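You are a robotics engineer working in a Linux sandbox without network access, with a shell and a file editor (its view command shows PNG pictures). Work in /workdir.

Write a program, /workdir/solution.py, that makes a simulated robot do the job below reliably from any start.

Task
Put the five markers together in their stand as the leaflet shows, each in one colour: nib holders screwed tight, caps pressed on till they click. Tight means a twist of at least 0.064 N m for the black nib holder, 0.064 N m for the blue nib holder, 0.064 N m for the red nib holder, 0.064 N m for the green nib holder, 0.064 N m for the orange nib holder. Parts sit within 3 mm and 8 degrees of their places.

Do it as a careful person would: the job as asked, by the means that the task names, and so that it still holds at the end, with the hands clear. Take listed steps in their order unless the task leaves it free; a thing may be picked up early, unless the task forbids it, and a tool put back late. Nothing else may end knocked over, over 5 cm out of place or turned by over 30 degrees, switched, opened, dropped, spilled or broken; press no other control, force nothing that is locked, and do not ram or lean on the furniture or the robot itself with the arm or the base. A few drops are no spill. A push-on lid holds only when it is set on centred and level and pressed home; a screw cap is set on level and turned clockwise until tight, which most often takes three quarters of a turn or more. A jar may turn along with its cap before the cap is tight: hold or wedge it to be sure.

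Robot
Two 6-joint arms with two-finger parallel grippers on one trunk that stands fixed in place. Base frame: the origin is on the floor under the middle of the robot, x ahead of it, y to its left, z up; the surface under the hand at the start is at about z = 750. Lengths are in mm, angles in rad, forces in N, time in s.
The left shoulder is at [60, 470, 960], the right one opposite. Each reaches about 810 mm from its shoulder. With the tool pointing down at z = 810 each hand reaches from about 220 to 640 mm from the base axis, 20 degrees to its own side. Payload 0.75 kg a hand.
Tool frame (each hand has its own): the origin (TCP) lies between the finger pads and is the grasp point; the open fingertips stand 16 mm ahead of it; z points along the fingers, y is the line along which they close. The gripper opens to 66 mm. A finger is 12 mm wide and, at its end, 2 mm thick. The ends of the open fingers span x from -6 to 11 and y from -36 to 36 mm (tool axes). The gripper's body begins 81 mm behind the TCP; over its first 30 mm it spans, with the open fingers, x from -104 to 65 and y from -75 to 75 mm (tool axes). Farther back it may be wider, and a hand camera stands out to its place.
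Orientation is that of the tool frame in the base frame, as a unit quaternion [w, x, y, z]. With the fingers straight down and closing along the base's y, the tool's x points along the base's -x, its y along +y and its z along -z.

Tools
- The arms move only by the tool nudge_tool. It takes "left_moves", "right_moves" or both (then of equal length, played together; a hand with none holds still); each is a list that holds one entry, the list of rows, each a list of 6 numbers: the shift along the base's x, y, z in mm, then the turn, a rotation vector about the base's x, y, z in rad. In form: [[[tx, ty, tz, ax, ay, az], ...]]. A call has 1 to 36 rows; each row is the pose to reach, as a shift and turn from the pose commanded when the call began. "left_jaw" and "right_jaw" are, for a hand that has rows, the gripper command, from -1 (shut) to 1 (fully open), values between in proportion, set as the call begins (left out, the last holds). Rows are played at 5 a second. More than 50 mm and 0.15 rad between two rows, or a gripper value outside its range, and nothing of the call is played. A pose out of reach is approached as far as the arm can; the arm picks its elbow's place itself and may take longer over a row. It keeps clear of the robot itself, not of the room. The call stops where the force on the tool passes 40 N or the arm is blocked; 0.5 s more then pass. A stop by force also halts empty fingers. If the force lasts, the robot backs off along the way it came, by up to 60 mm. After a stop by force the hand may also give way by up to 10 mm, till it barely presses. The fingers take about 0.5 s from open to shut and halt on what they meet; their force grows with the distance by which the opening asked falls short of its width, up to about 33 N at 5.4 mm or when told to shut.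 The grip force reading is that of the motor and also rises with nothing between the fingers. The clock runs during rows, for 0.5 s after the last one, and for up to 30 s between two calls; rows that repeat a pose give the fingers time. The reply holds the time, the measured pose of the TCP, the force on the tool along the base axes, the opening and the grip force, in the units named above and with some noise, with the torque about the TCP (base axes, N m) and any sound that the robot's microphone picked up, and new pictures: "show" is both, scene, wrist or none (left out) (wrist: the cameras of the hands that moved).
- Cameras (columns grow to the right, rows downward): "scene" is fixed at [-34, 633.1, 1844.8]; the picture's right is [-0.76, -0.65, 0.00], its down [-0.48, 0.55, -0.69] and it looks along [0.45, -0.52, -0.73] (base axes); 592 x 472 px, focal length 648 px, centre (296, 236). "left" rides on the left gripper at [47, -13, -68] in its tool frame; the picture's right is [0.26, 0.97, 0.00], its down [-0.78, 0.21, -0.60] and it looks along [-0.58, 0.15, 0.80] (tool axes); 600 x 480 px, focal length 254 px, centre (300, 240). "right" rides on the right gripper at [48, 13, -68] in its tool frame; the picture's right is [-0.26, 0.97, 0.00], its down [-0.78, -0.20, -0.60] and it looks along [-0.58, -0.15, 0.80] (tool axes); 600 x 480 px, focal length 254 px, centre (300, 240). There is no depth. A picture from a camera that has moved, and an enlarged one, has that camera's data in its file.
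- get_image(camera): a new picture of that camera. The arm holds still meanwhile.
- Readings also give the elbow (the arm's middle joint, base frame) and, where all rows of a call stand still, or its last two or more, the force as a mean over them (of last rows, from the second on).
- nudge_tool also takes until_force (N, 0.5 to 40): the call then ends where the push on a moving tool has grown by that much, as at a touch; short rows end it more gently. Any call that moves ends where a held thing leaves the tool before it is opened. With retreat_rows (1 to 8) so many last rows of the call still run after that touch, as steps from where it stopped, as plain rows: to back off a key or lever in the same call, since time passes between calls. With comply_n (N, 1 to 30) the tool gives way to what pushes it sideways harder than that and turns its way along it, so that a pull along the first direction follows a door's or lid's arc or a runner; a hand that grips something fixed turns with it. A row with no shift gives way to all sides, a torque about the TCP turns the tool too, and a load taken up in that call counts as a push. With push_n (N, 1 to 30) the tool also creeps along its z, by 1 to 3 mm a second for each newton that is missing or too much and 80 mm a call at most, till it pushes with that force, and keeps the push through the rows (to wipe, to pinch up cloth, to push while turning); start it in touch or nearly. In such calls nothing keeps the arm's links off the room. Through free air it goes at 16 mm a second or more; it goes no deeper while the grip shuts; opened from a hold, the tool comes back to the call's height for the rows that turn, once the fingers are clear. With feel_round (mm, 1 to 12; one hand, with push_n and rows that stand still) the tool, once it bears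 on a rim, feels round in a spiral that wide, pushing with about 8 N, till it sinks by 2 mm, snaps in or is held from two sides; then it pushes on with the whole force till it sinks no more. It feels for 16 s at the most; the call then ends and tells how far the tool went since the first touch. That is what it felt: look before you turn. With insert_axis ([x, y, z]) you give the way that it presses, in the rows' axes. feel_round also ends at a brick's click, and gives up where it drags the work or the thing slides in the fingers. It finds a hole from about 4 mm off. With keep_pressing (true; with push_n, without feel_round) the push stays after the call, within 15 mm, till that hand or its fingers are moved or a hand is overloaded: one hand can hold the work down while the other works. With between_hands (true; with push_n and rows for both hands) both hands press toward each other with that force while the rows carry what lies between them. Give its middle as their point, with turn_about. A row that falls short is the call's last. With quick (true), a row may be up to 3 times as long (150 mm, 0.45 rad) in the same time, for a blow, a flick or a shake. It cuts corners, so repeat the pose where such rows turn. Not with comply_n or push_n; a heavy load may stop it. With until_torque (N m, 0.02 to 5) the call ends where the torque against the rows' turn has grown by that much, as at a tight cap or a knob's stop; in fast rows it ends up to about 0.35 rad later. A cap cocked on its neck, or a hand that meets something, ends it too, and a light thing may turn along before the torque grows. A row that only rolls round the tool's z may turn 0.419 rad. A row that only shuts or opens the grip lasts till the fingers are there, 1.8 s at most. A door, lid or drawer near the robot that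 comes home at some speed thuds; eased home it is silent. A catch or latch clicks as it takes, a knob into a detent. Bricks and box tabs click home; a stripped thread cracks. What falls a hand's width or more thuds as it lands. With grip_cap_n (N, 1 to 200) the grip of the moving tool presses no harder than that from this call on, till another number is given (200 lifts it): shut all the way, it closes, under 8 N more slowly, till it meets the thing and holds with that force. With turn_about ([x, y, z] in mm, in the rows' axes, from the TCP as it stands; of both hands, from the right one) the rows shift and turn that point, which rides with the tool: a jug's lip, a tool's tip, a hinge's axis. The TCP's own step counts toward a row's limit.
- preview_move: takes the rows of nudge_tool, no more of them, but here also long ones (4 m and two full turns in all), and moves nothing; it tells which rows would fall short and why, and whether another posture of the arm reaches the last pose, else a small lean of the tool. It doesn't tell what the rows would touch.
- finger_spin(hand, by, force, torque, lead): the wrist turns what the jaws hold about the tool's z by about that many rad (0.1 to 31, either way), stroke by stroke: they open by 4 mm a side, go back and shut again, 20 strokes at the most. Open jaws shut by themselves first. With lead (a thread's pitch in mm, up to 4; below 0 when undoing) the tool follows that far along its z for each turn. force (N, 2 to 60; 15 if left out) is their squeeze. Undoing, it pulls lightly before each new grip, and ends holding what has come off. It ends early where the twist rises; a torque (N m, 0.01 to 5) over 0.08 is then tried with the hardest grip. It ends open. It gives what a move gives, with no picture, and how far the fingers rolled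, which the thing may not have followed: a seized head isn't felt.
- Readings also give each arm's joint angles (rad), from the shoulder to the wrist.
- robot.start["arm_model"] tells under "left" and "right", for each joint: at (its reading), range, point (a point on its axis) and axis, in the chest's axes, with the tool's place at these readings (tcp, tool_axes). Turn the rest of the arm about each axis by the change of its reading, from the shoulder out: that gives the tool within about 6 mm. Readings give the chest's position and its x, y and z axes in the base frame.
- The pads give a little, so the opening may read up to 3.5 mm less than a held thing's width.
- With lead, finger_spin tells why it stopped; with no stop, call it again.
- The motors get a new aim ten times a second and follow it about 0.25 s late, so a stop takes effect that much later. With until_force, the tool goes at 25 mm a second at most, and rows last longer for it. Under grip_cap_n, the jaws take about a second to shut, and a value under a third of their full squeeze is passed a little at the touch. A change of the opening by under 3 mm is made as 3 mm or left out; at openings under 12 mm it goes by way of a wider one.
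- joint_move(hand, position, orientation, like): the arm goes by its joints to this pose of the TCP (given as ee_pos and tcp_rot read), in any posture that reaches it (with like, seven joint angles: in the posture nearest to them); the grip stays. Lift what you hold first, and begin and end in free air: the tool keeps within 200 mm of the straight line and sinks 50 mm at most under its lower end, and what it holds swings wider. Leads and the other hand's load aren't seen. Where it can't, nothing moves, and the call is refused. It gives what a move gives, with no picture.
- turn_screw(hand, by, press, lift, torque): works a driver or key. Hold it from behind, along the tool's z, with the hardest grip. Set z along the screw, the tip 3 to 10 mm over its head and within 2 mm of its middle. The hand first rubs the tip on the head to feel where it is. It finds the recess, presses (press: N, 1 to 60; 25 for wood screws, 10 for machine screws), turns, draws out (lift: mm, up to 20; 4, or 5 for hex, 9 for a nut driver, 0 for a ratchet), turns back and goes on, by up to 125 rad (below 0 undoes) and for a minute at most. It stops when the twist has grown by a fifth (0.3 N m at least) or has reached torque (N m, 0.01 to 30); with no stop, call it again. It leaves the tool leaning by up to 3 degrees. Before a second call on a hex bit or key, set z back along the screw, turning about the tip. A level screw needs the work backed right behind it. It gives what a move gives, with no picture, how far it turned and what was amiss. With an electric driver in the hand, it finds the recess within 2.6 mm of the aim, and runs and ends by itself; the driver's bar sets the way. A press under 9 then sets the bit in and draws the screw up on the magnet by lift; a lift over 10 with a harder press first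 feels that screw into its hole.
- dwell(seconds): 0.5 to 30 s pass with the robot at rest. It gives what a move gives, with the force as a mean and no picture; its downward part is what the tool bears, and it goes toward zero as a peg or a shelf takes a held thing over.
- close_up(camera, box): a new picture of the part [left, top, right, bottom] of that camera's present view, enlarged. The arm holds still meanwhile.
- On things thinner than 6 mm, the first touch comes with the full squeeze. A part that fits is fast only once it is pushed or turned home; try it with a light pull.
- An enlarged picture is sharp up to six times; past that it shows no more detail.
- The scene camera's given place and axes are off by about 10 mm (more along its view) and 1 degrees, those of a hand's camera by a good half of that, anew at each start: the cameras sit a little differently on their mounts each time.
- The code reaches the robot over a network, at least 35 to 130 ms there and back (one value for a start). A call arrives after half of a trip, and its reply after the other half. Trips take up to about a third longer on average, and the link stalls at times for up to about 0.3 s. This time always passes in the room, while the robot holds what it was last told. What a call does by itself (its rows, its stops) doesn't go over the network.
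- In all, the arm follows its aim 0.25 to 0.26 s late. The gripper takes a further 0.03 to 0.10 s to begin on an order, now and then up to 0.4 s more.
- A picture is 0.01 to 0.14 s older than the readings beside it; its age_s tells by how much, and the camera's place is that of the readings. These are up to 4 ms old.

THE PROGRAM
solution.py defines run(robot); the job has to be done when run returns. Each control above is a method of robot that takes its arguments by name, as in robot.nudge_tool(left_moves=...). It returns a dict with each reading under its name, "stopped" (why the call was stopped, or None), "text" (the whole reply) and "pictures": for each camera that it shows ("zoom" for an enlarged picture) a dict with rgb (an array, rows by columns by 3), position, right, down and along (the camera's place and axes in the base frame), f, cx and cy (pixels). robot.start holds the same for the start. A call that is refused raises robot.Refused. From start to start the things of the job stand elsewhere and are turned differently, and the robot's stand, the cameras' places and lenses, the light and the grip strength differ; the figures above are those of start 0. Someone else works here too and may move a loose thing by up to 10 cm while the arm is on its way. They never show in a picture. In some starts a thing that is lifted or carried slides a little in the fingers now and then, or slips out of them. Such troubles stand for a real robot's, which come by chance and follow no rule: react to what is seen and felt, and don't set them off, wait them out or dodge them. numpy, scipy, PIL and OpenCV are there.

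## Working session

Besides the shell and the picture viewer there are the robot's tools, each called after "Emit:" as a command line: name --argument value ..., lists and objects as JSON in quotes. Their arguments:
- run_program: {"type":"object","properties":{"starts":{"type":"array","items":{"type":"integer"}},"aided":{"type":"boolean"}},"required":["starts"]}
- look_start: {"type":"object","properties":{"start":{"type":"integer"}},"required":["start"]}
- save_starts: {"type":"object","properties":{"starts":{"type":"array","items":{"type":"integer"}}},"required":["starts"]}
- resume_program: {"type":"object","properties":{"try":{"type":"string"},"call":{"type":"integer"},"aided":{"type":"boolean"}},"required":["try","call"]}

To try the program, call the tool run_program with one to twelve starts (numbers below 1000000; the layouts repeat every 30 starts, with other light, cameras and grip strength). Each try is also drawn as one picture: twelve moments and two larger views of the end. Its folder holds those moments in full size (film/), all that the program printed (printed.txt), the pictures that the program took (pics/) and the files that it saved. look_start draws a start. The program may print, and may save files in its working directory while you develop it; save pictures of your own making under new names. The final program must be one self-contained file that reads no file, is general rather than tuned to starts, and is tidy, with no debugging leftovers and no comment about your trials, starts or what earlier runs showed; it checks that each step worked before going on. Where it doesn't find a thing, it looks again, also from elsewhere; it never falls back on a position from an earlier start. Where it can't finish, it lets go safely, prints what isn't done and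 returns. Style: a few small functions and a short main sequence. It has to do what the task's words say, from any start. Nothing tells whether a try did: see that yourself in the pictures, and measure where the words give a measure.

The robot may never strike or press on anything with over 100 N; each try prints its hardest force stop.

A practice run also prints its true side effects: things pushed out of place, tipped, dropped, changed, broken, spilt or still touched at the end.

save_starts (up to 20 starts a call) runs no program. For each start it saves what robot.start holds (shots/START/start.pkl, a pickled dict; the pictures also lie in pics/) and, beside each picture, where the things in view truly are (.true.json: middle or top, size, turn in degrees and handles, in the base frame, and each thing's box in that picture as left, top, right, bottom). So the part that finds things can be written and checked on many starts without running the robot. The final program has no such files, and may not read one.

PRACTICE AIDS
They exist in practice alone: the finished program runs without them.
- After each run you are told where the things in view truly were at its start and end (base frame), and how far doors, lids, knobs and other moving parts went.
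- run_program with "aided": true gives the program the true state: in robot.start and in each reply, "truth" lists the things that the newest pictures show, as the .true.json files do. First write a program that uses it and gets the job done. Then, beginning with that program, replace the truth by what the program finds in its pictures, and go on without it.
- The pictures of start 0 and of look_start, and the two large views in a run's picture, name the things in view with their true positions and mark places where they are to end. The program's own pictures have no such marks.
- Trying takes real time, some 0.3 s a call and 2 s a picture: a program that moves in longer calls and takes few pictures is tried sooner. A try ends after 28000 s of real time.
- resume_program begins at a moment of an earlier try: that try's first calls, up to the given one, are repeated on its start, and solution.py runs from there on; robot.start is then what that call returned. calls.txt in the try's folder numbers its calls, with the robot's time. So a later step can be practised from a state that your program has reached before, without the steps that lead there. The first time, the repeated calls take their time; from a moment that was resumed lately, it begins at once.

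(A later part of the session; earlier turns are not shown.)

View /workdir/tmp/m.png

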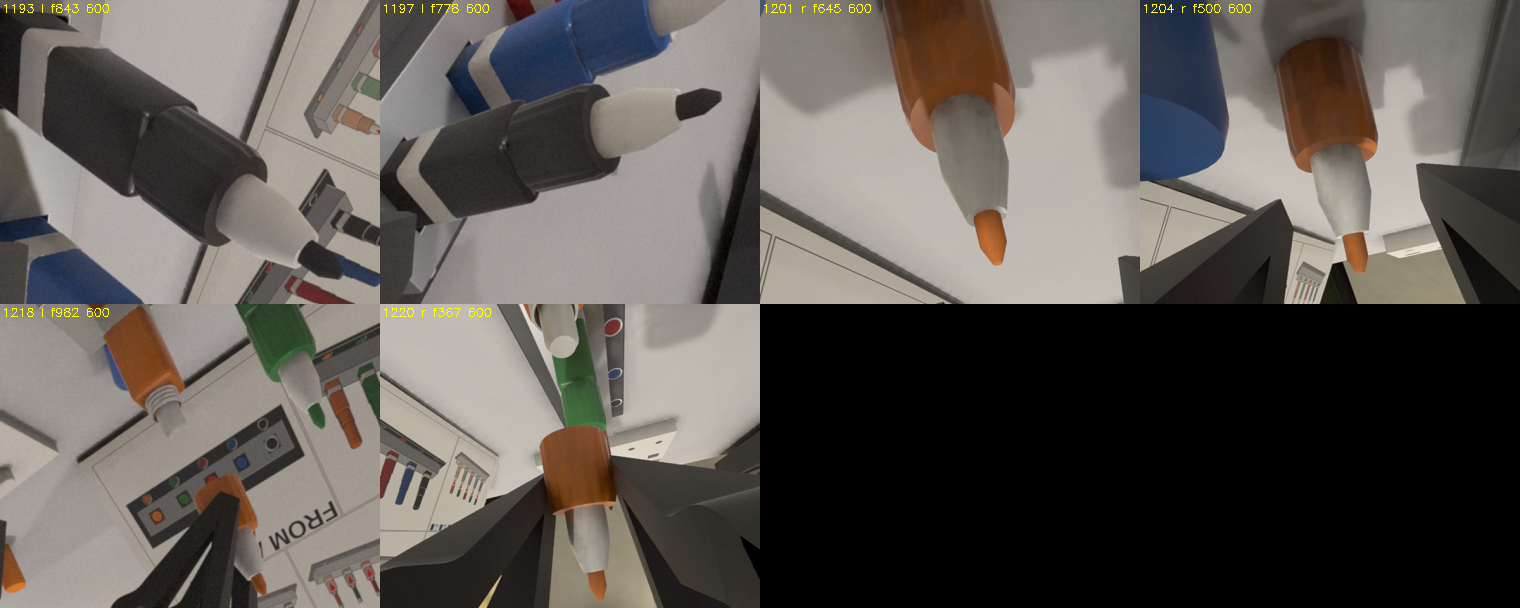

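```bash
cd /workdir && wc -l src/*.py && grep -n "finger_points" -r src && sed -n 1,140p src/b_arm.py
```

```text
   95 src/a_geo.py
  216 src/b_arm.py
  108 src/c_view.py
  125 src/d_stand.py
  276 src/e_parts.py
  315 src/f_bench.py
  449 src/g_hands.py
 1584 total
src/b_arm.py:22:def finger_points(opening, side):
src/b_arm.py:100:        points = [finger_points(opening, side) for side in (-1, 1)]
src/b_arm.py:213:            view.hide(apply(self.tool, finger_points(self.opening, side)))
src/g_hands.py:28:    tips = np.vstack([finger_points(part.opening, side)[:6] for side in (-1, 1)])
src/g_hands.py:214:        side.hide(apply(arm.tool, finger_points(arm.opening, finger)))
# ---------------------------------------------------------------- the arms

FULL_OPENING = 66.0
FRICTION_LAG = np.array([3, 15, 7, 1, 1, 1]) / 1000  # rad by which a moving joint trails its command
STIFFNESS = np.array([150, 265, 227, 78, 80, 20]) * 1000.0  # N mm / rad
# Cuts through a finger: z, its span in x and its span in y beyond the opening.
FINGER = np.array([(-74, -23, 19, 7.5, 28), (-52, -30, 28, 7.5, 27), (-32, -22, 22, 5.5, 22), (16, -2, 8, 0, 1.5)])
# Balls (x, y, z, radius) round the gripper's rail, its two cameras and the wrist.
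HAND_BALLS = np.array([(x, y, -88, 20) for x in (-12, 12) for y in range(-63, 64, 21)]
                      + [(51, y, -84, 27) for y in (-13, 13)] + [(x, 0, -112, 34) for x in (-92, -60)]
                      + [(0, 0, z, 45) for z in (-135, -170, -205)])


class Trouble(Exception):
    """A step did not work."""


class Hopeless(Exception):
    """There is no way to go on with a part as things stand."""


def finger_points(opening, side):
    """Points on one finger in the tool frame."""
    cuts = [[np.interp(z, FINGER[:, 0], column) for column in FINGER.T] for z in (16, 8, 0, -10, -20, -32, -52, -74)]
    return np.array([(x, side * (opening / 2 + y), z) for z, x0, x1, y0, y1 in cuts
                     for x in np.linspace(x0, x1, 3) for y in (y0, y1)])


def row_count(start, end, pace):
    """Rows needed between two sets of joints at `pace` mm (or a three-hundredth of it in rad) a row."""
    tools = forward(np.linspace(start, end, 5))
    steps = np.array([step_between(a, b) for a, b in zip(tools, tools[1:])])
    return int(4 * max(norm(steps[:, :3], axis=1).max(), 330 * norm(steps[:, 3:], axis=1).max()) / pace) + 1


class Arm:
    """One arm. Joints and poses are the true ones: the readings put right by `errors`."""

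    def __init__(self, robot, name):
        self.robot, self.name = robot, name
        self.side = 1 if name == "left" else -1
        self.signs = np.array([-self.side, 1, 1, -self.side, 1, -self.side])  # of the joints' readings
        self.errors = np.zeros(15)  # joint zeros, shoulder shift, camera shift and turn
        self.grey = np.full(3, 128.0)  # the table's colour in this hand's pictures
        self.load = self.grip = None  # the part in the fingers and its pose in the tool frame
        self.tries = 0  # at putting that part somewhere
        self.read(robot.start)
        self.aim = self.motors  # what the motors were last told
        picture = robot.start["pictures"][name]
        camera = shift(picture["position"] - SHOULDERS[name])
        camera[:3, :3] = np.transpose([picture[axis] for axis in ("right", "down", "along")])
        self.mount = moved(np.eye(4), step_between(np.eye(4), inv(forward(self.motors)) @ camera))

    def call(self, name, **arguments):
        try:
            self.read(getattr(self.robot, name)(**arguments))
        except self.robot.Refused as refusal:
            raise Trouble(refusal) from None

    def read(self, reply):
        value = {key[len(self.name) + 1:]: v for key, v in reply.items() if key.startswith(self.name)}
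        q = np.delete(value["joint angles"], 2) * self.signs + ELBOW_OFFSET
        miss = np.subtract(value["ee_pos"], SHOULDERS[self.name]) - forward(q)[:3, 3]
        self.motors = q + np.linalg.pinv(jacobian(q)[:3]) @ miss  # the TCP is read more finely than the joints
        self.opening, self.force, self.reply = value["gripper_width"], np.array(value["force"]), reply

    @property
    def shoulder(self):
        return SHOULDERS[self.name] - TABLE_MIDDLE + self.errors[6:9]

    @property
    def joints(self):
        return self.motors + self.errors[:6]

    @property
    def tool(self):
        return self.tool_at(self.joints)

    @property
    def twisted(self):
        return "torque" in (self.reply["stopped"] or "")

    def tool_at(self, q):
        return shift(self.shoulder) @ forward(q)

    def joints_for(self, tool):
        return backward(shift(-self.shoulder) @ tool)

    def camera(self, motors, errors):
        zeros, shoulder, mount = np.split(errors, (6, 9), -1)
        tool = shift(SHOULDERS[self.name] - TABLE_MIDDLE + shoulder) @ forward(motors + zeros)
        return tool @ moved(self.mount, mount)

    def miss(self, tool, point):
        """From a point of the tool to where it would be in the given pose."""
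        return (apply(tool, point) - apply(self.tool, point))[0]

    def balls(self, q, opening, loaded=True):
        """Middles and radii of balls that cover the hand, its load and the forearm, for each row of joints."""
        points = [finger_points(opening, side) for side in (-1, 1)]
        if self.load and loaded:
            points.append(apply(self.grip, self.load.shape.hull))
        balls = np.vstack([np.pad(np.vstack(points), ((0, 0), (0, 1))), HAND_BALLS])
        forearm = np.outer(-HAND - np.arange(40, FOREARM, 40), Z)
        middles = apply(self.tool_at(q), balls[:, :3]), apply(self.tool_at(q * (1, 1, 1, 0, 0, 0)), forearm)
        return np.concatenate(middles, -2), np.r_[balls[:, 3], np.full(len(forearm), 40)]

    def command(self, aims, opening=None, **options):
        """Send joint commands, one a row."""
        aims = np.vstack([self.aim, aims - self.errors[:6]])
        path = np.vstack([np.linspace(a, b, row_count(a, b, 48) + 1)[1:] for a, b in zip(aims, aims[1:])])
        if opening is not None:
            options[self.name + "_jaw"] = 2 * opening / FULL_OPENING - 1
        for piece in np.array_split(path, len(path) // 36 + 1):
            rows = [step_between(forward(self.aim), tool).tolist() for tool in forward(piece)]
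            self.call("nudge_tool", **{self.name + "_moves": [rows]}, **options)
            if self.reply["stopped"] or "out of reach" in self.reply["text"]:
                self.aim = self.motors
                if self.twisted:
                    return
                raise Trouble(self.reply["stopped"] or "a pose was out of reach")
            self.aim = piece[-1]

    def travel(self, path, press=0, rest=True, **options):
        """Follow joint targets, pressing down with so many N. Each joint is led by its friction until it is to rest."""
        way, aims = 0, []
        for before, q in zip([self.joints, *path], path):
            way = np.clip(way + (q - before) / 0.001, -1, 1)
            aims.append(q + way * FRICTION_LAG - (press * jacobian(q)[2] / STIFFNESS if press else 0))
        self.command(aims + [aims[-1], aims[-1] - way * FRICTION_LAG] * rest, **options)

    def move(self, tool, pace):
        """Go straight to a tool pose, `pace` mm a row."""
        step = step_between(self.tool, tool)
        count = int(max(norm(step[:3]), 300 * abs(self.joints_for(tool) - self.joints).max()) / pace) + 1
        path = self.joints_for(moved(self.tool, np.linspace(0, step, count + 1)[1:]))
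        self.travel(np.unwrap([self.joints, *path], axis=0)[1:])

    def rest(self):
        """Let the arm come to rest, and take the command to be where it then is."""
```

```bash
cd /workdir && cat src/g_hands.py
```

```text
# ---------------------------------------------------------------- choosing grasps

PINCH = np.array([3.0, 0.0, 6.0])  # the point between the finger pads that is put on a part's axis
TILTS = np.r_[15, 25:71:5, 90, 110, 130, -50:-131:-20] * DEG
FAR_TILTS = np.r_[35, 40, 45:56:1.25, 60] * DEG
RISE, HOVER = 60.0, 24.0
REGRASP_COST = {"barrel": 1.0, "cartridge": 1.5, "nib holder": 0.5, "cap": 0.5}


def firm_grasp(part, tilt):
    """Tool pose or poses in a part's frame. Steep fingers take it higher up, so that their tips clear low things."""
    return shift(np.multiply.outer(GRIP_HEIGHT[part.kind] + 8 * np.cos(tilt), Z)) @ pointing(0, tilt) @ shift(-PINCH)


def all_grasps(part):
    """The firm grasps, and some with the fingertips at its top, which reach farther."""
    by_top = shift(TOP_HEIGHT[part.kind] * Z) @ pointing(0, FAR_TILTS) @ shift(-PINCH - 6 * Z)
    return np.vstack([firm_grasp(part, TILTS), by_top])


def spins(part, step=10):
    """Turns about its length that leave a part looking the same."""
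    return turn(Z, np.arange(0, 360, 90 if part.kind == "barrel" else step) * DEG)


def shortening(part, pose, tools):
    """How far tools must draw back for their fingertips to clear what the part rests on."""
    tips = np.vstack([finger_points(part.opening, side)[:6] for side in (-1, 1)])
    under = apply(pose, part.shape.hull)[:, 2].min() + 1 - apply(tools, tips)[..., 2].min(-1)
    return np.maximum(under, 0) / np.maximum(-tools[..., 2, 2], 0.1)


def awkwardness(bench, arm, part, pose, tools, rise=RISE, margin=0):
    """A cost for each tool pose round a part in a pose; infinite where the arm cannot take it."""
    short = shortening(part, pose, tools)
    tools = tools @ shift(-short[..., None] * Z)
    q, raised = arm.joints_for(tools), arm.joints_for(shift(rise * Z) @ tools)
    room, elbow = np.minimum(joint_room(q), joint_room(raised)), np.minimum(q[..., 2], raised[..., 2])
    good = (room > 0) & (short < 9) & (tools[..., 2, 2] < -0.3) & (abs(q - raised).max(-1) < 0.9)
    gap = np.full(room.shape, -9.0)
    stacked = [other for other in bench.parts if norm((other.pose - pose)[:2, 3]) < 8]
    if good.any():
        gap[good] = bench.clearance(arm, *arm.balls(q[good], part.opening, loaded=False), [part, *stacked]) - margin
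    repeats = sum(np.exp(-norm((tools - tool) / (0.6, 0.6, 0.6, 150), axis=(-2, -1)) ** 2) for tool in part.mishaps)
    tightness = 12 / (abs(gap + 3) + 0.1) + 2 * ramp(gap, 4, 0)
    cost = (tightness + 0.1 / (abs(room) + 0.05) + np.interp(elbow, (0.33, 0.5, 0.75), (3, 1, 0))
            + short / 5 + abs(tools[..., 2, 2] + 0.85) + 0.1 * abs(q[..., 3]) + repeats)
    return np.where(gap > -2, cost, np.inf)


def free_spot(bench, part):
    """A clear place on the table that both arms reach well or, for a part set aside, one on its own side."""
    middle = np.mean([arm.shoulder for arm in bench.arms], axis=0) * (1, 1, 0) + 270 * X
    if part.aside:
        middle[1] = 240 * bench.nearest(part.middle).side
    offsets = plan_grid(60, 100, 10, 0).reshape(-1, 3)
    worth = np.minimum(bench.gaps(middle + offsets, [part]), 90) - 0.4 * norm(offsets, axis=1)
    return middle + offsets[np.argmax(worth)]


def stops(bench, part):
    """Poses to put a part in (its place in the stand first), what it costs to get it there from each,
    and what each pose costs with each arm's grasps."""
    rests = np.vstack([resting_poses(part.kind, False)[::2], resting_poses(part.kind, True)[::3]])
    poses = [bench.socket(part, SEAT), *shift(free_spot(bench, part)) @ rests]
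    costs = np.hstack([stop_costs(bench, arm, part, poses, all_grasps(part), 15).min(2) for arm in bench.arms])
    extra = REGRASP_COST[part.kind] + 3 * (rests[:, 2, 2] < 0.5)
    onward = np.r_[0, np.full(len(rests), np.inf)]
    for _ in range(2):
        onward[1:] = extra + (costs[1:] + (costs + onward[:, None]).min(0)).min(1)
    return poses, np.r_[np.inf, extra] if part.aside else onward, costs


def stop_costs(bench, arm, part, poses, grasps, step):
    """Awkwardness for each pose, grasp and spin. Into the stand a part goes only held firmly, in its hand's sight."""
    rises = [max(RISE, MOUTH[part.kind] - SEAT[part.kind] + HOVER)] + [RISE] * (len(poses) - 1)
    costs = np.array([awkwardness(bench, arm, part, pose, pose @ spins(part, step) @ grasps[:, None], rise)
                      for pose, rise in zip(poses, rises)])
    by_top = apply(grasps, PINCH[None])[:, 0, 2] > GRIP_HEIGHT[part.kind] + 15
    costs[:, by_top] += 2.5
    costs[0, by_top | (grasps[:, 2, 0] > 0)] = np.inf
    return costs


def pick_costs(bench, part):
    """Awkwardness for each arm, grasp and spin, and those tool poses in the part's frame."""
    grasps = spins(part, 5) @ all_grasps(part)[:, None]
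    return np.array([awkwardness(bench, arm, part, part.pose, part.pose @ grasps) for arm in bench.arms]), grasps


def hardship(bench, part, among):
    """How hard a part would be to take among the given parts."""
    imagined = copy.copy(bench)
    imagined.parts = among
    return pick_costs(imagined, part)[0].min()


def gets_walled_in(bench, part, earlier):
    """Whether a part will be much harder to take once the earlier ones are in the stand."""
    later = [other.at(bench.socket(other, HOME)) if other in earlier else other for other in bench.parts]
    return hardship(bench, part, later) > hardship(bench, part, bench.parts) + 2.5


def in_the_way(bench, other, part):
    """Whether a loose neighbour makes a part much harder to take, and is itself easy to take."""
    if part not in bench.parts or bench.in_stand(part) or bench.in_stand(other):
        return False
    if not 0 < norm(other.middle - part.middle) < 110:
        return False
    now, rest = hardship(bench, part, bench.parts), [each for each in bench.parts if each is not other]
    return now > 3.5 and hardship(bench, part, rest) < now - 1.5 and hardship(bench, other, bench.parts) < 2.5


def cheapest(costs):
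    if np.isinf(np.min(costs)):
        raise Hopeless("no arm can get at it")
    return np.unravel_index(np.argmin(costs), np.shape(costs))


def choose_grasp(bench, part):
    """The arm and the tool's pose in the part's frame with which it gets to the stand most easily."""
    _, onward, put_costs = stops(bench, part)
    costs, grasps = pick_costs(bench, part)
    arm, grasp, spin = cheapest(costs + (put_costs + onward[:, None]).min(0).reshape(len(costs), -1, 1))
    return bench.arms[arm], grasps[grasp, spin]


def choose_stop(bench, arm):
    """The pose to put the load in, and whether that is its place in the stand."""
    poses, onward, _ = stops(bench, arm.load)
    stop, spin = cheapest(stop_costs(bench, arm, arm.load, poses, inv(arm.grip)[None], 5)[:, 0] + onward[:, None])
    return poses[stop] @ spins(arm.load, 5)[spin], stop == 0


def choose_stroke(bench, part):
    """The arm and the tool's poses in the part's frame for a long, easy clockwise turn."""
    best = -np.inf, None, None
    for arm, tilt in itertools.product(bench.arms, TILTS[:9]):
        grasps = shift(-4 * Z) @ turn(Z, np.arange(360, -180, -7.5) * DEG) @ firm_grasp(part, tilt)
        costs = awkwardness(bench, arm, part, part.pose, part.pose @ grasps, margin=4)
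        costs[1:][abs(np.diff(arm.joints_for(part.pose @ grasps), axis=0)).max(1) > 0.4] = np.inf
        for first, count in itertools.product(range(48), range(4, 25)):
            worth = np.log(count) - 0.7 * costs[first:first + count].max()
            if worth > best[0]:
                best = worth, arm, grasps[first:first + count]
    if best[1] is None:
        raise Hopeless("no arm can turn it")
    return best[1:]


# ---------------------------------------------------------------- taking and placing

def lose(bench, part, why):
    bench.parts.remove(part)
    raise Trouble(why)


def reach_for(bench, arm, part, held):
    """Put the open fingers round a resting part, following it by eye; `held` is the tool's pose in its frame."""
    bench.park(bench.other(arm))
    steepness, views = -(part.pose @ held)[2, 2], []  # a flat hand sees the part only from lower down
    bench.go(arm, shift((HOVER + (RISE - HOVER) * steepness) * Z) @ part.pose @ held, part.opening)
    for again in (False, True):
        if again:
            arm.move(shift(HOVER * Z) @ part.pose @ held, 15)
        views.append(arm.look(part.surround))
        if not follow(views, part):
            lose(bench, part, "it is not where it was")
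    tool = part.pose @ held @ shift(-shortening(part, part.pose, part.pose @ held) * Z)
    if not arm.descend(tool, PINCH):
        short = -arm.miss(tool, PINCH)[2]
        if short < 8:  # a fingertip is on something low beside it
            tool = shift((short + 0.5) * Z) @ tool
            arm.descend(tool, PINCH)
    if norm(arm.miss(tool, PINCH)) > 5:
        lose(bench, part, "the fingers did not get round it")


def squeeze(arm, part, force=200):
    """Shut the fingers; says whether they hold something that can be the part."""
    arm.set_jaws(0, force)
    return 7 < arm.opening < 2 * part.shape.radius + 2


def let_go(arm, part):
    arm.load = None
    arm.set_jaws(part.opening)
    arm.move(shift(RISE * Z) @ arm.tool, 15)


def pick(bench, part):
    arm, held = choose_grasp(bench, part)
    reach_for(bench, arm, part, held)
    if not squeeze(arm, part):
        lose(bench, part, "the fingers missed it")
    offset = arm.miss(part.pose @ held, PINCH) @ arm.tool[:3, :3] * (1, 0, 1)  # the fingers centre it between them
    arm.load, arm.grip, arm.tries = part, shift(offset) @ inv(held), 0
    arm.move(shift(45 * Z) @ arm.tool, 9)


def watch(bench, arm, mouth):
    """Pictures of the load over a mouth, from its own hand and from the side by the other hand."""
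    helper, spot = bench.other(arm), mouth[:3, 3]
    points = spot + box_corners(18, 18, arm.load.shape.length + HOVER + 45) - 45 * Z
    options, cameras = bench.views_of(helper, points, 200, 340)
    eyes = cameras[:, :3, 3]
    sights, own = unit(eyes - spot), unit((arm.camera(arm.motors, arm.errors)[:3, 3] - spot) * (1, 1, 0))
    costs = 3 * (sights @ own) ** 2 + 3 * abs(sights[:, 2] - 0.45) + 0.3 * abs(options - helper.joints).sum(1)
    costs += sum(bench.blocked(helper, eyes, spot + height * Z) for height in (0, HOVER + 10))
    bench.go_to_best(helper, options, costs)
    side = helper.look(points)
    views = [arm.look(points), side]
    for finger in (-1, 1):
        side.hide(apply(arm.tool, finger_points(arm.opening, finger)))
    return views


def fit_mouth(bench, part, views, mouth):
    """Line the views up on what is to take a part; returns the mouth's pose as they show it."""
    under = Stand(bench.stand)
    if part.kind != "barrel":
        under = Part("nib holder" if part.kind == "cap" else "barrel", part.colour, None)
        under.pose = bench.socket(under, HOME)
    before = under.pose
    if fit_part(views, under, under.play((0.5, 0.5, 0.1), 0.02), 4, 1.5, align=True, among=bench.parts) < 0.4:
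        raise Trouble("its place is not where it was")
    return under.pose @ inv(before) @ mouth


def fit_load(arm, views, slack):
    """Measure how the load sits in the fingers now; says whether that is much as it was thought to."""
    def fitted(trial, doubt=0.0):
        return sureness(views, trial, fit_part(views, trial, trial.play(2, 0.05), 4, slack)) - doubt, trial.pose

    part, trials = arm.load, []
    for slide, swing in itertools.product((0, -6, 6, -12, -18), (0, -0.12, 0.12, -0.25, 0.25)):
        guess = part.at(shift(slide * Z) @ arm.tool @ shift(PINCH) @ turn(Y, swing) @ shift(-PINCH) @ arm.grip)
        trials.append(fitted(guess))
        if trials[-1][0] > 0.6:
            break
    if part.kind == "cap":
        trials.append(fitted(part.at(flipped(guess)), 0.05))
    score, pose = max(trials, key=lambda trial: trial[0])
    if score < 0.45:
        raise Trouble("it was not made out in the fingers")
    slip = step_between(part.pose, pose)
    part.pose, arm.grip = pose, inv(arm.tool) @ pose
    return norm(slip[:3]) < 10 and norm(slip[3:]) < 0.12


def hover(bench, arm, pose):
    """Bring the load over a pose; returns pictures of it there."""
    bench.go(arm, shift(HOVER * Z) @ pose @ inv(arm.grip))
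    arm.load.pose = arm.tool @ arm.grip
    return watch(bench, arm, pose)


def set_down(bench, arm, pose):
    if not fit_load(arm, hover(bench, arm, pose), (0.01, 2)):
        return
    arm.descend(shift(2 * Z) @ pose @ inv(arm.grip), arm.grip[:3, 3])
    arm.shove(-4 * Z)
    arm.load.pose, arm.load.aside = pose, False
    let_go(arm, arm.load)


def insert(bench, arm, pose):
    """Put the load into or onto what takes it."""
    part = arm.load
    depth = MOUTH[part.kind] - SEAT[part.kind]
    views = hover(bench, arm, shift(depth * Z) @ pose)
    mouth = fit_mouth(bench, part, views, shift(depth * Z) @ pose)
    if not fit_load(arm, views, 0.01):
        return
    foot, tool = arm.grip[:3, 3], mouth @ inv(arm.grip)
    if not (arm.descend(shift(Z) @ tool, foot) and arm.lower(shift(-3 * Z) @ tool, foot)
            and arm.lower(shift((2 - depth) * Z) @ tool, foot, 3 + depth / 10)):
        raise Trouble("it did not go in")
    arm.shove(-5 * Z)
    part.pose = pose if part.kind == "nib holder" else shift((HOME[part.kind] - SEAT[part.kind]) * Z) @ pose
    if part.kind == "cap":
        press(arm, part)
    let_go(arm, part)


def unload(bench, arm):
    """Set the load down on a free spot, leaning just as it does now."""
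    part, pose = arm.load, arm.tool @ arm.grip
    lowest = min(apply(pose, part.shape.hull), key=lambda point: point[2])
    poses = shift(free_spot(bench, part)) @ turn(Z, np.arange(0, 360, 10) * DEG) @ shift(-lowest) @ pose
    part.pose = poses[np.argmin(awkwardness(bench, arm, part, poses[0], poses @ inv(arm.grip)))]
    bench.go(arm, shift(RISE * Z) @ part.pose @ inv(arm.grip))
    arm.lower(part.pose @ inv(arm.grip), PINCH, 5)
    let_go(arm, part)


def put(bench, arm):
    """Put the load in its place in the stand, or down on the table for a better grasp."""
    arm.tries += 1
    if arm.tries > 4:
        unload(bench, arm)
        return
    if arm.tries > 1:
        find_stand(bench)
    pose, final = choose_stop(bench, arm)
    (insert if final else set_down)(bench, arm, pose)


# ---------------------------------------------------------------- screwing and pressing

TWIST, SCREW_GRIP = 0.1, 26  # N m at which a stroke ends; N with which the fingers slip only well above that


def press(arm, part):
    """Push the cap in the fingers down until it is heard to click or goes no farther."""
    tool = arm.tool
    for _ in range(16):
        part.fast = any(sound in str(arm.reply.get("heard")) for sound in ("snap", "click")) or arm.force[2] > 32
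        if part.fast:
            break
        arm.sink(tool, PINCH, 4)


def screw(bench, part):
    """Turn a nib holder clockwise, stroke by stroke, until it withstands the twist twice running."""
    part.pose = shift((SEAT[part.kind] - 2 - part.pose[2, 3]) * Z) @ part.pose
    arm, grasps = choose_stroke(bench, part)
    reach_for(bench, arm, part, grasps[0])
    part.pose = moved(np.eye(4), np.r_[part.pose[:2, 3], HOME[part.kind], 0, 0, step_between(np.eye(4), part.pose)[5]])
    stroke, stalls = arm.joints_for(shift(2 * Z) @ part.pose @ grasps), 0
    for _ in range(2 + 220 // len(stroke)):
        if not squeeze(arm, part, SCREW_GRIP):
            raise Trouble("the fingers missed it")
        arm.travel(stroke[1:], press=3, until_torque=TWIST)
        stalls = stalls + 1 if arm.twisted else 0
        arm.set_jaws(part.opening)
        part.fast = stalls == 2
        if part.fast:
            break
        arm.travel(stroke[np.argmin(norm(stroke - arm.joints, axis=1))::-1])
        if norm(arm.miss(arm.tool_at(stroke[0]), PINCH) / (5, 5, 8)) > 1:
            raise Trouble("the hand did not get back round it")
        arm.aim = (arm.aim + arm.motors) / 2
    let_go(arm, part)


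def fasten(bench, part):
    if part.kind == "nib holder":
        screw(bench, part)
    else:
        arm, held = choose_grasp(bench, part)
        reach_for(bench, arm, part, held)
        if squeeze(arm, part):
            press(arm, part)
        let_go(arm, part)


def check(bench, part):
    """See that a part sits in its place."""
    height = height_over_place(bench, part)
    if height is None:
        lose(bench, part, "it is not in its place")
    part.done = height < LEEWAY[part.kind]
    part.fast = part.done


# ---------------------------------------------------------------- the job

def recover(bench):
    """After a step that failed: note what the fingers have lost, and get the hands out of the way."""
    for arm in bench.arms:
        with contextlib.suppress(Trouble):
            arm.rest()
            if arm.load:
                arm.load.pose = arm.tool @ arm.grip
                if not squeeze(arm, arm.load):
                    bench.parts.remove(arm.load)
                    arm.load = None
            if not arm.load and arm.opening < 25:
                arm.set_jaws(max(arm.opening, 12) + 14)
            if arm.tool[2, 3] < 190:
                arm.move(shift(45 * Z) @ arm.tool, 12)
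            arm.unlock()


def next_step(bench, part):
    """Do what brings a part nearer to its place, whatever state it is in."""
    holders = [arm for arm in bench.arms if arm.load is part]
    if holders:
        put(bench, holders[0])
    elif part not in bench.parts:
        search(bench, part)
    elif not bench.in_stand(part):
        pick(bench, part)
    elif not part.fast:
        fasten(bench, part)
    else:
        check(bench, part)


def attempt(bench, step, *arguments):
    """Take a step, and recover if it fails; says whether it worked."""
    try:
        step(bench, *arguments)
    except (Trouble, ValueError):  # the latter where a fit has nothing to go on
        recover(bench)
        return False
    return True


def work_on(bench, part, aside=False):
    """Bring one part to its place, or set it aside; in any case the hands end empty."""
    for other in list(bench.parts):
        if in_the_way(bench, other, part):
            work_on(bench, other, aside=True)
    part.aside = aside
    with contextlib.suppress(Hopeless):
        for _ in range(24):
            if part.aside == aside and not part.done and not attempt(bench, next_step, part):
                part.mishaps += [arm.tool for arm in bench.arms]
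    for arm in bench.arms * 3:
        if arm.load:
            attempt(bench, unload, arm)


def assemble(bench, parts):
    """The leaflet's steps in order. The middle socket comes first, so that no hand reaches over a taller marker."""
    parts.sort(key=lambda part: (list(SHAPES).index(part.kind), abs(bench.sockets[part.colour])))
    for part in parts:
        if part not in bench.parts:
            with contextlib.suppress(Hopeless):
                attempt(bench, search, part)
    for part in parts * 2:
        if part in bench.parts and gets_walled_in(bench, part, parts[:parts.index(part)]):
            work_on(bench, part, aside=True)
    for part in parts * 2:
        if not part.done and all(other.done for other in parts[:parts.index(part)] if other.colour == part.colour):
            work_on(bench, part)


def run(robot):
    bench = Bench(robot)
    parts = [Part(kind, colour, np.eye(4)) for kind in SHAPES for colour in COLOURS]
    if any(attempt(bench, survey, parts) for _ in range(3)):
        assemble(bench, parts)
    for arm in bench.arms * 2:
        attempt(bench, Bench.park, arm)
    left = [str(part) for part in parts if not part.done]
    print("Not done: " + ", ".join(left) if left else "All five markers are assembled.")
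```

```bash
cd /workdir && cat src/f_bench.py && cat dev/all30.py && cat dev/sub.py
```

```text
# ---------------------------------------------------------------- the bench: what stands where, and how to get round it

LEAFLET = shift((168, 20, 0)) @ turn(Y, 24 * DEG) @ shift(50 * X), 50, 215, 315  # it leans back behind the stand
TRUNK = 400, 900, 100  # the robot's body; its front is 140 mm ahead of the shoulders
TABLE = plan_grid(280, 480, 40, 25).reshape(-1, 3) + (20, 20, 0)  # where parts may be
SIGHT = turn(X, 27 * DEG)  # from a hand camera's axis to the middle of what the fingers leave free


def box_distance(points, pose, half_x, half_y, height):
    beyond = abs(apply(inv(pose), points) - height / 2 * Z) - (half_x, half_y, height / 2)
    return norm(np.maximum(beyond, 0), axis=-1) + np.minimum(beyond.max(-1), 0)


def in_sight(cameras, points):
    """For each hand camera's pose, which points it shows clear of the fingers."""
    seen = apply(inv(cameras), points)
    return (abs(seen[..., :2] + (0, 0.52) * seen[..., 2:]) < (1.0, 0.33) * seen[..., 2:]).all(-1)


class Bench:
    """All poses are in the frame of the stand as it was first seen, with the table at z = 0."""

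    def __init__(self, robot):
        self.arms = [Arm(robot, name) for name in SHOULDERS]
        self.stand, self.sockets = np.eye(4), {}
        self.boxes = [LEAFLET]
        self.floor = -100  # a height that the hands keep well above
        self.parts = []  # those whose place is known
        self.random = np.random.default_rng(0)

    @contextlib.contextmanager
    def keeping_high(self):
        """While it is not known where the parts are, the hands stay above them all."""
        self.floor = 90
        try:
            yield
        finally:
            self.floor = -100

    def other(self, arm):
        return self.arms[arm is self.arms[0]]

    def nearest(self, point):
        return min(self.arms, key=lambda arm: norm(point - arm.shoulder))

    def socket(self, part, heights):
        return self.stand @ shift((0, self.sockets[part.colour], heights[part.kind]))

    def in_stand(self, part):
        return part.upright and norm((self.socket(part, HOME) - part.pose)[:3, 3]) < 11

    def gaps(self, points, ignore):
        """How far points are from the nearest thing on the table."""
        boxes = self.boxes + [(self.stand, *BLOCK), (self.stand, *BASE)]
        gaps = np.min([box_distance(points, *box) for box in boxes], axis=0)
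        for part in self.parts:
            if part not in ignore:
                near = abs(points - part.middle).max(-1) < 120
                gaps[near] = np.minimum(gaps[near], part.distance(points[near]))
        return gaps

    def clearance(self, arm, middles, radii, ignore):
        """For each row of an arm's balls, the least gap (mm) to the table, the things on it and the robot's body."""
        to_table = middles[..., 2] + np.where(radii > 0, -4, 10)
        to_trunk = box_distance(middles, shift((arm.shoulder[0] + 140 - TRUNK[0]) * X), *TRUNK)
        return (np.min([self.gaps(middles, ignore), to_table, to_trunk], axis=0) - radii).min(-1)

    def gaps_to_other(self, arm, points):
        other = self.other(arm)
        middles, radii = other.balls(other.joints, other.opening, loaded=False)
        return (cdist(points.reshape(-1, 3), middles) - radii).min(1).reshape(points.shape[:-1])

    def room(self, arm, q, opening):
        """For each row of joints, the arm's gaps to the things, to its floor and (less a margin) to the other arm."""
        middles, radii = arm.balls(q, opening or arm.opening)
        return (self.clearance(arm, middles, radii, [arm.load]), (middles[..., 2] - radii).min(-1) - self.floor,
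                (self.gaps_to_other(arm, middles) - radii).min(-1) - 25)

    def route(self, arm, goal, opening):
        """A path to the given joints, raised and drawn in as far as is needed, and by how much it is too tight."""
        start, routes = arm.joints, []
        for lift, fold in sorted(itertools.product((0, 0.08, 0.16, 0.25, 0.4, 0.6), (0, 0.5)), key=sum):
            up, inward = np.array([0, -lift, 0, 0, 0, 0]), np.array([0, -0.7 * fold, fold, 0, 0, 0])
            corners = start, start + up, (start + goal) / 2 + up + inward, goal + up, goal
            path = np.vstack([np.linspace(a, b, row_count(a, b, 40) + 1)[1:] for a, b in zip(corners, corners[1:])])
            fine = np.linspace([start, *path[:-1]], path, 3, axis=1).reshape(-1, 6)
            gaps, tips = np.array(self.room(arm, fine, opening)), arm.tool_at(fine)[:, :3, 3]
            wanted = np.min([gaps[:, [end]] - 1 + 0.15 * norm(tips - tips[end], axis=1) for end in (0, -1)], axis=0)
            routes.append((path, (np.clip(wanted, [[-99], [-99], [0]], 25) - gaps).max()))
            if routes[-1][1] <= 0:
                break
        return min(routes, key=lambda route: route[1])

    def go(self, arm, tool, opening=None):
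        """Take an arm to a tool pose, sending the other one away if the way is tight."""
        path, tight = self.route(arm, arm.joints_for(tool), opening)
        if tight > 0:
            self.park(self.other(arm))
            path, _ = self.route(arm, arm.joints_for(tool), opening)
        arm.travel(path, opening=opening)

    def park(self, arm):
        parked = backward(shift((240, -90 * arm.side, 60)) @ pointing(0, 0)) + arm.errors[:6]
        if abs(arm.joints - parked).max() > 0.1:
            arm.travel(self.route(arm, parked, None)[0])

    def viewpoints(self, arm, aims, nearest, farthest, count=20000):
        """Rows of joints from which the hand's camera faces one of the aims, and the camera's poses there."""
        heading, tilt, roll, distance = self.random.uniform((-np.pi, 0, -np.pi, nearest),
                                                            (np.pi, 80 * DEG, np.pi, farthest), (count, 4)).T
        cameras = (shift(self.random.choice(aims, count)) @ pointing(heading, tilt) @ turn(Z, roll)
                   @ shift(np.outer(-distance, Z)) @ inv(SIGHT))
        q = arm.joints_for(cameras @ inv(moved(arm.mount, arm.errors[9:])))
        good = (joint_room(q) > 0.1) & (q[:, 2] > 0.6)
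        return q[good], cameras[good]

    def views_of(self, arm, points, nearest, farthest):
        """The viewpoints that take in all the points."""
        q, cameras = self.viewpoints(arm, [points.mean(0)], nearest, farthest)
        good = in_sight(cameras, points).all(1)
        return q[good], cameras[good]

    def blocked(self, arm, eyes, points):
        """For each eye, how much (0 to 1) the things and the other arm are in the way of seeing its point."""
        passed = points + unit(eyes - points) * np.arange(35, 150, 12)[:, None, None]
        return ramp(np.minimum(self.gaps(passed, []), self.gaps_to_other(arm, passed)).min(0), 16, 2)

    def go_to_best(self, arm, options, costs):
        """Go to the cheapest of the given joints that leaves room round the arm; says whether there was one."""
        for batch in np.array_split(options[np.argsort(costs)], len(options) // 100 + 1) if len(options) else ():
            for q in batch[np.min(self.room(arm, batch, FULL_OPENING), axis=0) > 25][:5]:
                path, tight = self.route(arm, q, FULL_OPENING)
                if tight < 5:
                    arm.travel(path, opening=FULL_OPENING)
                    return True
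        return False


# ---------------------------------------------------------------- looking round

def calibrate(bench, arm):
    """Find the arm's errors from pictures of the stand taken in unlike postures; returns the pictures."""
    views, seen, tried = [], [], []
    for _ in range(24):
        aim = bench.random.uniform(-1, 1, 3) * (80, 200, 0) if tried and not views else 0
        options, cameras = bench.views_of(arm, box_corners(*BLOCK) + aim, *((170, 280) if views else (280, 340)))
        eyes = cameras[:, :3, 3]
        costs = 4 * np.maximum(eyes[:, 0] + 20, 0) + np.maximum(170 - eyes[:, 2], 0)
        if views:
            costs -= 20 * cdist(options, tried + arm.errors[:6], w=(4, 4, 4, 1, 2, 1)).min(1)
        else:
            costs -= 200 * abs(cameras[:, 1, 0]) + eyes[:, 2]
        bench.go_to_best(arm, options, costs)
        tried.append(arm.motors)
        view = arm.look()
        share, stand = spot_stand(view, bench.stand)
        if share > 0.65:
            views.append(view)
            seen.append(stand)
            solve_arm(arm, views, seen)
        if len(views) == 8:
            arm.grey[:] = table_colour(views)
            return views
    raise Trouble("the stand was not found")


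def look_over(bench, points, count):
    """Up to `count` pictures from each hand that show its share of the points from above and from unlike sides."""
    views = []
    for arm in bench.arms:
        own = np.array([point for point in points if bench.nearest(point) is arm])
        if len(own) < len(points) / 4:
            continue
        bench.park(bench.other(arm))
        options, cameras = (rows[:700] for rows in bench.viewpoints(arm, own, 200, 340))
        worth = view_worth(bench, cameras, own)
        sights = unit(cameras[:, None, :3, 3] - own)
        for _ in range(count):
            bench.go_to_best(arm, options, worth.sum(1) * (0.03 * abs(options - arm.joints).sum(1) - 1))
            views.append(arm.look())
            alike = (sights * unit(views[-1].camera[:3, 3] - own)).sum(2)
            worth *= 1 - view_worth(bench, views[-1].camera[None], own) * (0.4 + 0.6 * ramp(alike, 0.7, 1))
    return views


def view_worth(bench, cameras, points):
    """How well (0 to 1) each camera pose shows each point."""
    rays = cameras[:, None, :3, 3] - points
    worth = in_sight(cameras, points) * ramp(norm(rays, axis=2), 520, 260) * ramp(unit(rays)[..., 2], 0.3, 0.7)
    passed = (points + unit(rays) * np.array([40, 80, 160])[:, None, None, None])[:, worth > 0]
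    worth[worth > 0] *= bench.gaps(passed, []).min(0) > 0
    return worth


def look_closely(bench, points, count, steepness=0.75):
    """Enlarged pictures of some points from unlike sides."""
    views, middle = [], points.mean(0)
    arm = bench.nearest(middle)
    bench.park(bench.other(arm))
    options, cameras = bench.views_of(arm, points, 130, 330)
    eyes = cameras[:, :3, 3]
    sights = unit(eyes - middle)
    costs = (3 * abs(sights[:, 2] - steepness) + norm(eyes - middle, axis=1) / 200 + ramp(eyes[:, 0], 120, 220)
             + 2 * bench.blocked(arm, eyes, middle))
    for _ in range(count):
        if not bench.go_to_best(arm, options, costs + 0.15 * abs(options - arm.joints).sum(1)):
            raise Hopeless("there is no place to look from")
        views.append(arm.look(points))
        costs += 4 * ramp(sights @ unit(views[-1].camera[:3, 3] - middle), 0.4, 1) ** 2
    return views


def inspect(bench, part):
    """Look closely at where a part is thought to be, and see which way round it is; says whether it is there."""
    views, poses = look_closely(bench, part.surround, 3), rocked(part)
    if part.kind in ("cap", "cartridge") or not part.upright:
        poses.append(flipped(part))
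    return best_sighting(views, part, and_nearby(views, part, poses, 12)) > SURE


def recognise(bench, part, views):
    """Find a part in the views and make sure of it; says whether it was found."""
    tried = []
    for _, found in candidates(bench, views, part.kind, part.colour):
        if len(tried) < 3 and all(norm(found.middle - middle) > 10 for middle in tried):
            tried.append(found.middle)
            with contextlib.suppress(Hopeless):
                if inspect(bench, found):
                    part.pose = found.pose
                    bench.parts.append(part)
                    return True
    return False


def take_stock(bench, parts, views):
    """Note where the views show some parts, and the tray that the tall ones stand in."""
    bench.parts = [part for part in bench.parts if part not in parts]
    for part in parts:
        for score, found in candidates(bench, views, part.kind, part.colour)[:1]:
            if score > SURE and found.upright:
                part.pose = found.pose
                bench.parts.append(part)
    for part in parts:
        if part not in bench.parts:
            recognise(bench, part, views)
    feet = [part.pose[:2, 3] for part in parts if part in bench.parts and part.raised and part.shape.length > 60]
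    if feet:
        low, high = np.min(feet, axis=0) - (25, 35), np.max(feet, axis=0) + (25, 35)
        bench.boxes.append((shift((*(low + high) / 2, 0)), *(high - low) / 2, 25))


def survey(bench, parts):
    """Calibrate the arms, look the table over and note where the parts are."""
    views = []
    with bench.keeping_high():
        for arm in bench.arms:
            bench.park(bench.other(arm))
            arm.errors[6:9] = bench.other(arm).errors[6:9]
            views += calibrate(bench, arm)
        bench.sockets = socket_colours(views)
        take_stock(bench, parts, views + look_over(bench, TABLE[TABLE[:, 0] > -190], 12))


def find_stand(bench):
    """See where the stand is now; what is in it has gone with it."""
    arm = min(bench.arms, key=lambda arm: (arm.load is not None, norm(arm.shoulder)))
    bench.park(bench.other(arm))
    options, cameras = bench.views_of(arm, apply(bench.stand, box_corners(*BASE)), 240, 340)
    for _ in range(3):
        bench.go_to_best(arm, options, bench.random.uniform(0, 80, len(options)) - cameras[:, 2, 3])
        view = arm.look()
        share, seen = spot_stand(view, bench.stand)
        if share > 0.45:
            stand = moved(np.eye(4), step_between(np.eye(4), view.camera @ seen) * (1, 1, 0, 0, 0, 1))
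            for part in filter(bench.in_stand, bench.parts):
                part.pose = stand @ inv(bench.stand) @ part.pose
            bench.stand = stand
            return


def height_over_place(bench, part):
    """Look at a part's place in the stand; returns how far above it the part sits, or None if it is not there."""
    barrel = Part("barrel", part.colour, None)
    barrel.pose, part.pose = bench.socket(barrel, HOME), bench.socket(part, HOME)
    views = look_closely(bench, np.vstack([part.surround, barrel.surround]).clip((-np.inf, -np.inf, 45)), 2, 0.55)
    under = Stand(bench.stand) if part.kind == "barrel" else barrel
    home = inv(under.pose) @ part.pose
    fit_part(views, under, under.play((0.5, 0.5, 0.1), 0.02), 4, 1.5, align=True, among=[part, *bench.parts])
    trials = [part.at(under.pose @ home @ shift(lift * Z)) for lift in (0, 4, 8)]
    shares = [fit_part(views, trial, trial.play((0.7, 0.7, 2), 0.02), 2, among=bench.parts) for trial in trials]
    part.pose = trials[np.argmax(shares)].pose
    return (part.pose - under.pose @ home)[2, 3] if max(shares) > 0.45 else None


def table_round(middle, reach):
    return TABLE[norm((TABLE - middle)[:, :2], axis=1) < reach]


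def search(bench, part):
    """Look for a part, first where it was last and then farther and farther off."""
    last = part.at(part.pose)
    if norm(last.middle[:2] - bench.socket(part, HOME)[:2, 3]) < 25:
        find_stand(bench)
        if any(height_over_place(bench, part) is not None for _ in range(2)):
            bench.parts.append(part)
            return
    company = [other for other in bench.parts if other.raised and not bench.in_stand(other)
               and norm(other.middle - last.middle) < 280]
    with bench.keeping_high():
        if not any(recognise(bench, part, look_over(bench, table_round(last.middle, reach), count))
                   for reach, count in ((120, 4), (280, 7), (np.inf, 12))):
            raise Hopeless("it was not found")
        if company and last.raised and part.raised and norm(part.middle - last.middle) > 8:  # their tray was moved
            middle = np.mean([other.middle for other in company], axis=0)
            take_stock(bench, company, look_over(bench, table_round(middle, 220), 8))
exec(open('/workdir/dev/off.py').read())
OUT=[]
def bench_for(s):
    R=[d for d in sorted(glob.glob('/workdir/runs/0[23]*_start*')) if int(d.split('start')[1])%30==s and glob.glob(d+'/states/*') and int(os.path.basename(d)[:3])>=22]
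    if R:
        b=state(os.path.basename(R[-1]))
        if len(b.parts)<20:
            for p in b.all:
                if p not in b.parts: p.pose=truepart(s,str(p)).pose;b.parts.append(p)
    else:
        b=state('031_start50')
        for p in b.all:
            if str(p) in truth0(s): p.pose=truepart(s,str(p)).pose
            else: print('no truth',p)
    b.floor=-100
    return b
def nearest_thing(b,a,p,P,T):
    T=T@shift(-shortening(p,P,T)*Z);M,R=a.balls(a.joints_for(T),p.opening,loaded=False)
    L=[((q.distance(M)-R).min(),f'{q.colour[:3]}-{q.kind[:3]}'+('*' if b.in_stand(q) else '')) for q in b.parts if q is not p and norm((q.pose-P)[:2,3])>=8]
    L+=[((box_distance(M,*x)-R).min(),n) for x,n in zip([(b.stand,*BLOCK),(b.stand,*BASE)]+b.boxes,['block','base','leaflet','rack','rack'])]
    L.append(((M[:,2]-R)[R>0].min()-4,'table'))
    return min(L)
def simulate(b,lim=5):
    OUT.clear()
    def next_step(b,p):
        if not b.in_stand(p):
            a,h=choose_grasp(b,p);c1=awkwardness(b,a,p,p.pose,(p.pose@h)[None])[0];xy=np.int32(p.middle[:2]);L='' if p.upright else 'L'
            g,n=nearest_thing(b,a,p,p.pose,p.pose@h)
            h=h@shift(-shortening(p,p.pose,p.pose@h)*Z);a.load,a.grip=p,inv(h)
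            try: P,fin=choose_stop(b,a)
            finally: a.load=None
            g2,n2=nearest_thing(b,a,p,P,P@h);top=apply(h,PINCH)[0,2]>GRIP_HEIGHT[p.kind]+15
            if min(g,g2)<lim or p.aside or top: OUT.append(f"{p.colour[:3]}-{p.kind[:3]}{xy.tolist()}{L} {a.name[0]}{'T' if top else ''} c{c1:.1f} {n} {g:.1f}"+(f' >{n2} {g2:.1f}' if g2<lim else '')+(' ASIDE' if p.aside else ''))
            p.pose=b.socket(p,HOME) if fin else P;p.aside=False
        else: p.done=True
    w=work_on
    def wo(b,p,aside=False):
        w(b,p,aside)
        if p.aside or not aside and not p.done: OUT.append(f"FAIL {p}{np.int32(p.middle[:2]).tolist()}{'' if p.upright else 'L'}")
    globals().update(next_step=next_step,work_on=wo);assemble(b,b.all);globals().update(work_on=w)
    return all(p.done for p in b.all)
if __name__=='__main__':
    for s in eval(sys.argv[1]):
        t=time.time();ok=simulate(bench_for(s));print(s,ok,f'{time.time()-t:.0f}s','; '.join(OUT),flush=True)
def sub(f,*pairs):
    s=open(f).read()
    for a,b in zip(pairs[::2],pairs[1::2]):
        assert a in s,(f,a); s=s.replace(a,b)
    open(f,'w').write(s)
def between(f,a,b,new):
    s=open(f).read();i=s.index(a);j=s.index(b,i+1) if b else len(s);open(f,'w').write(s[:i]+new+s[j:])
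```

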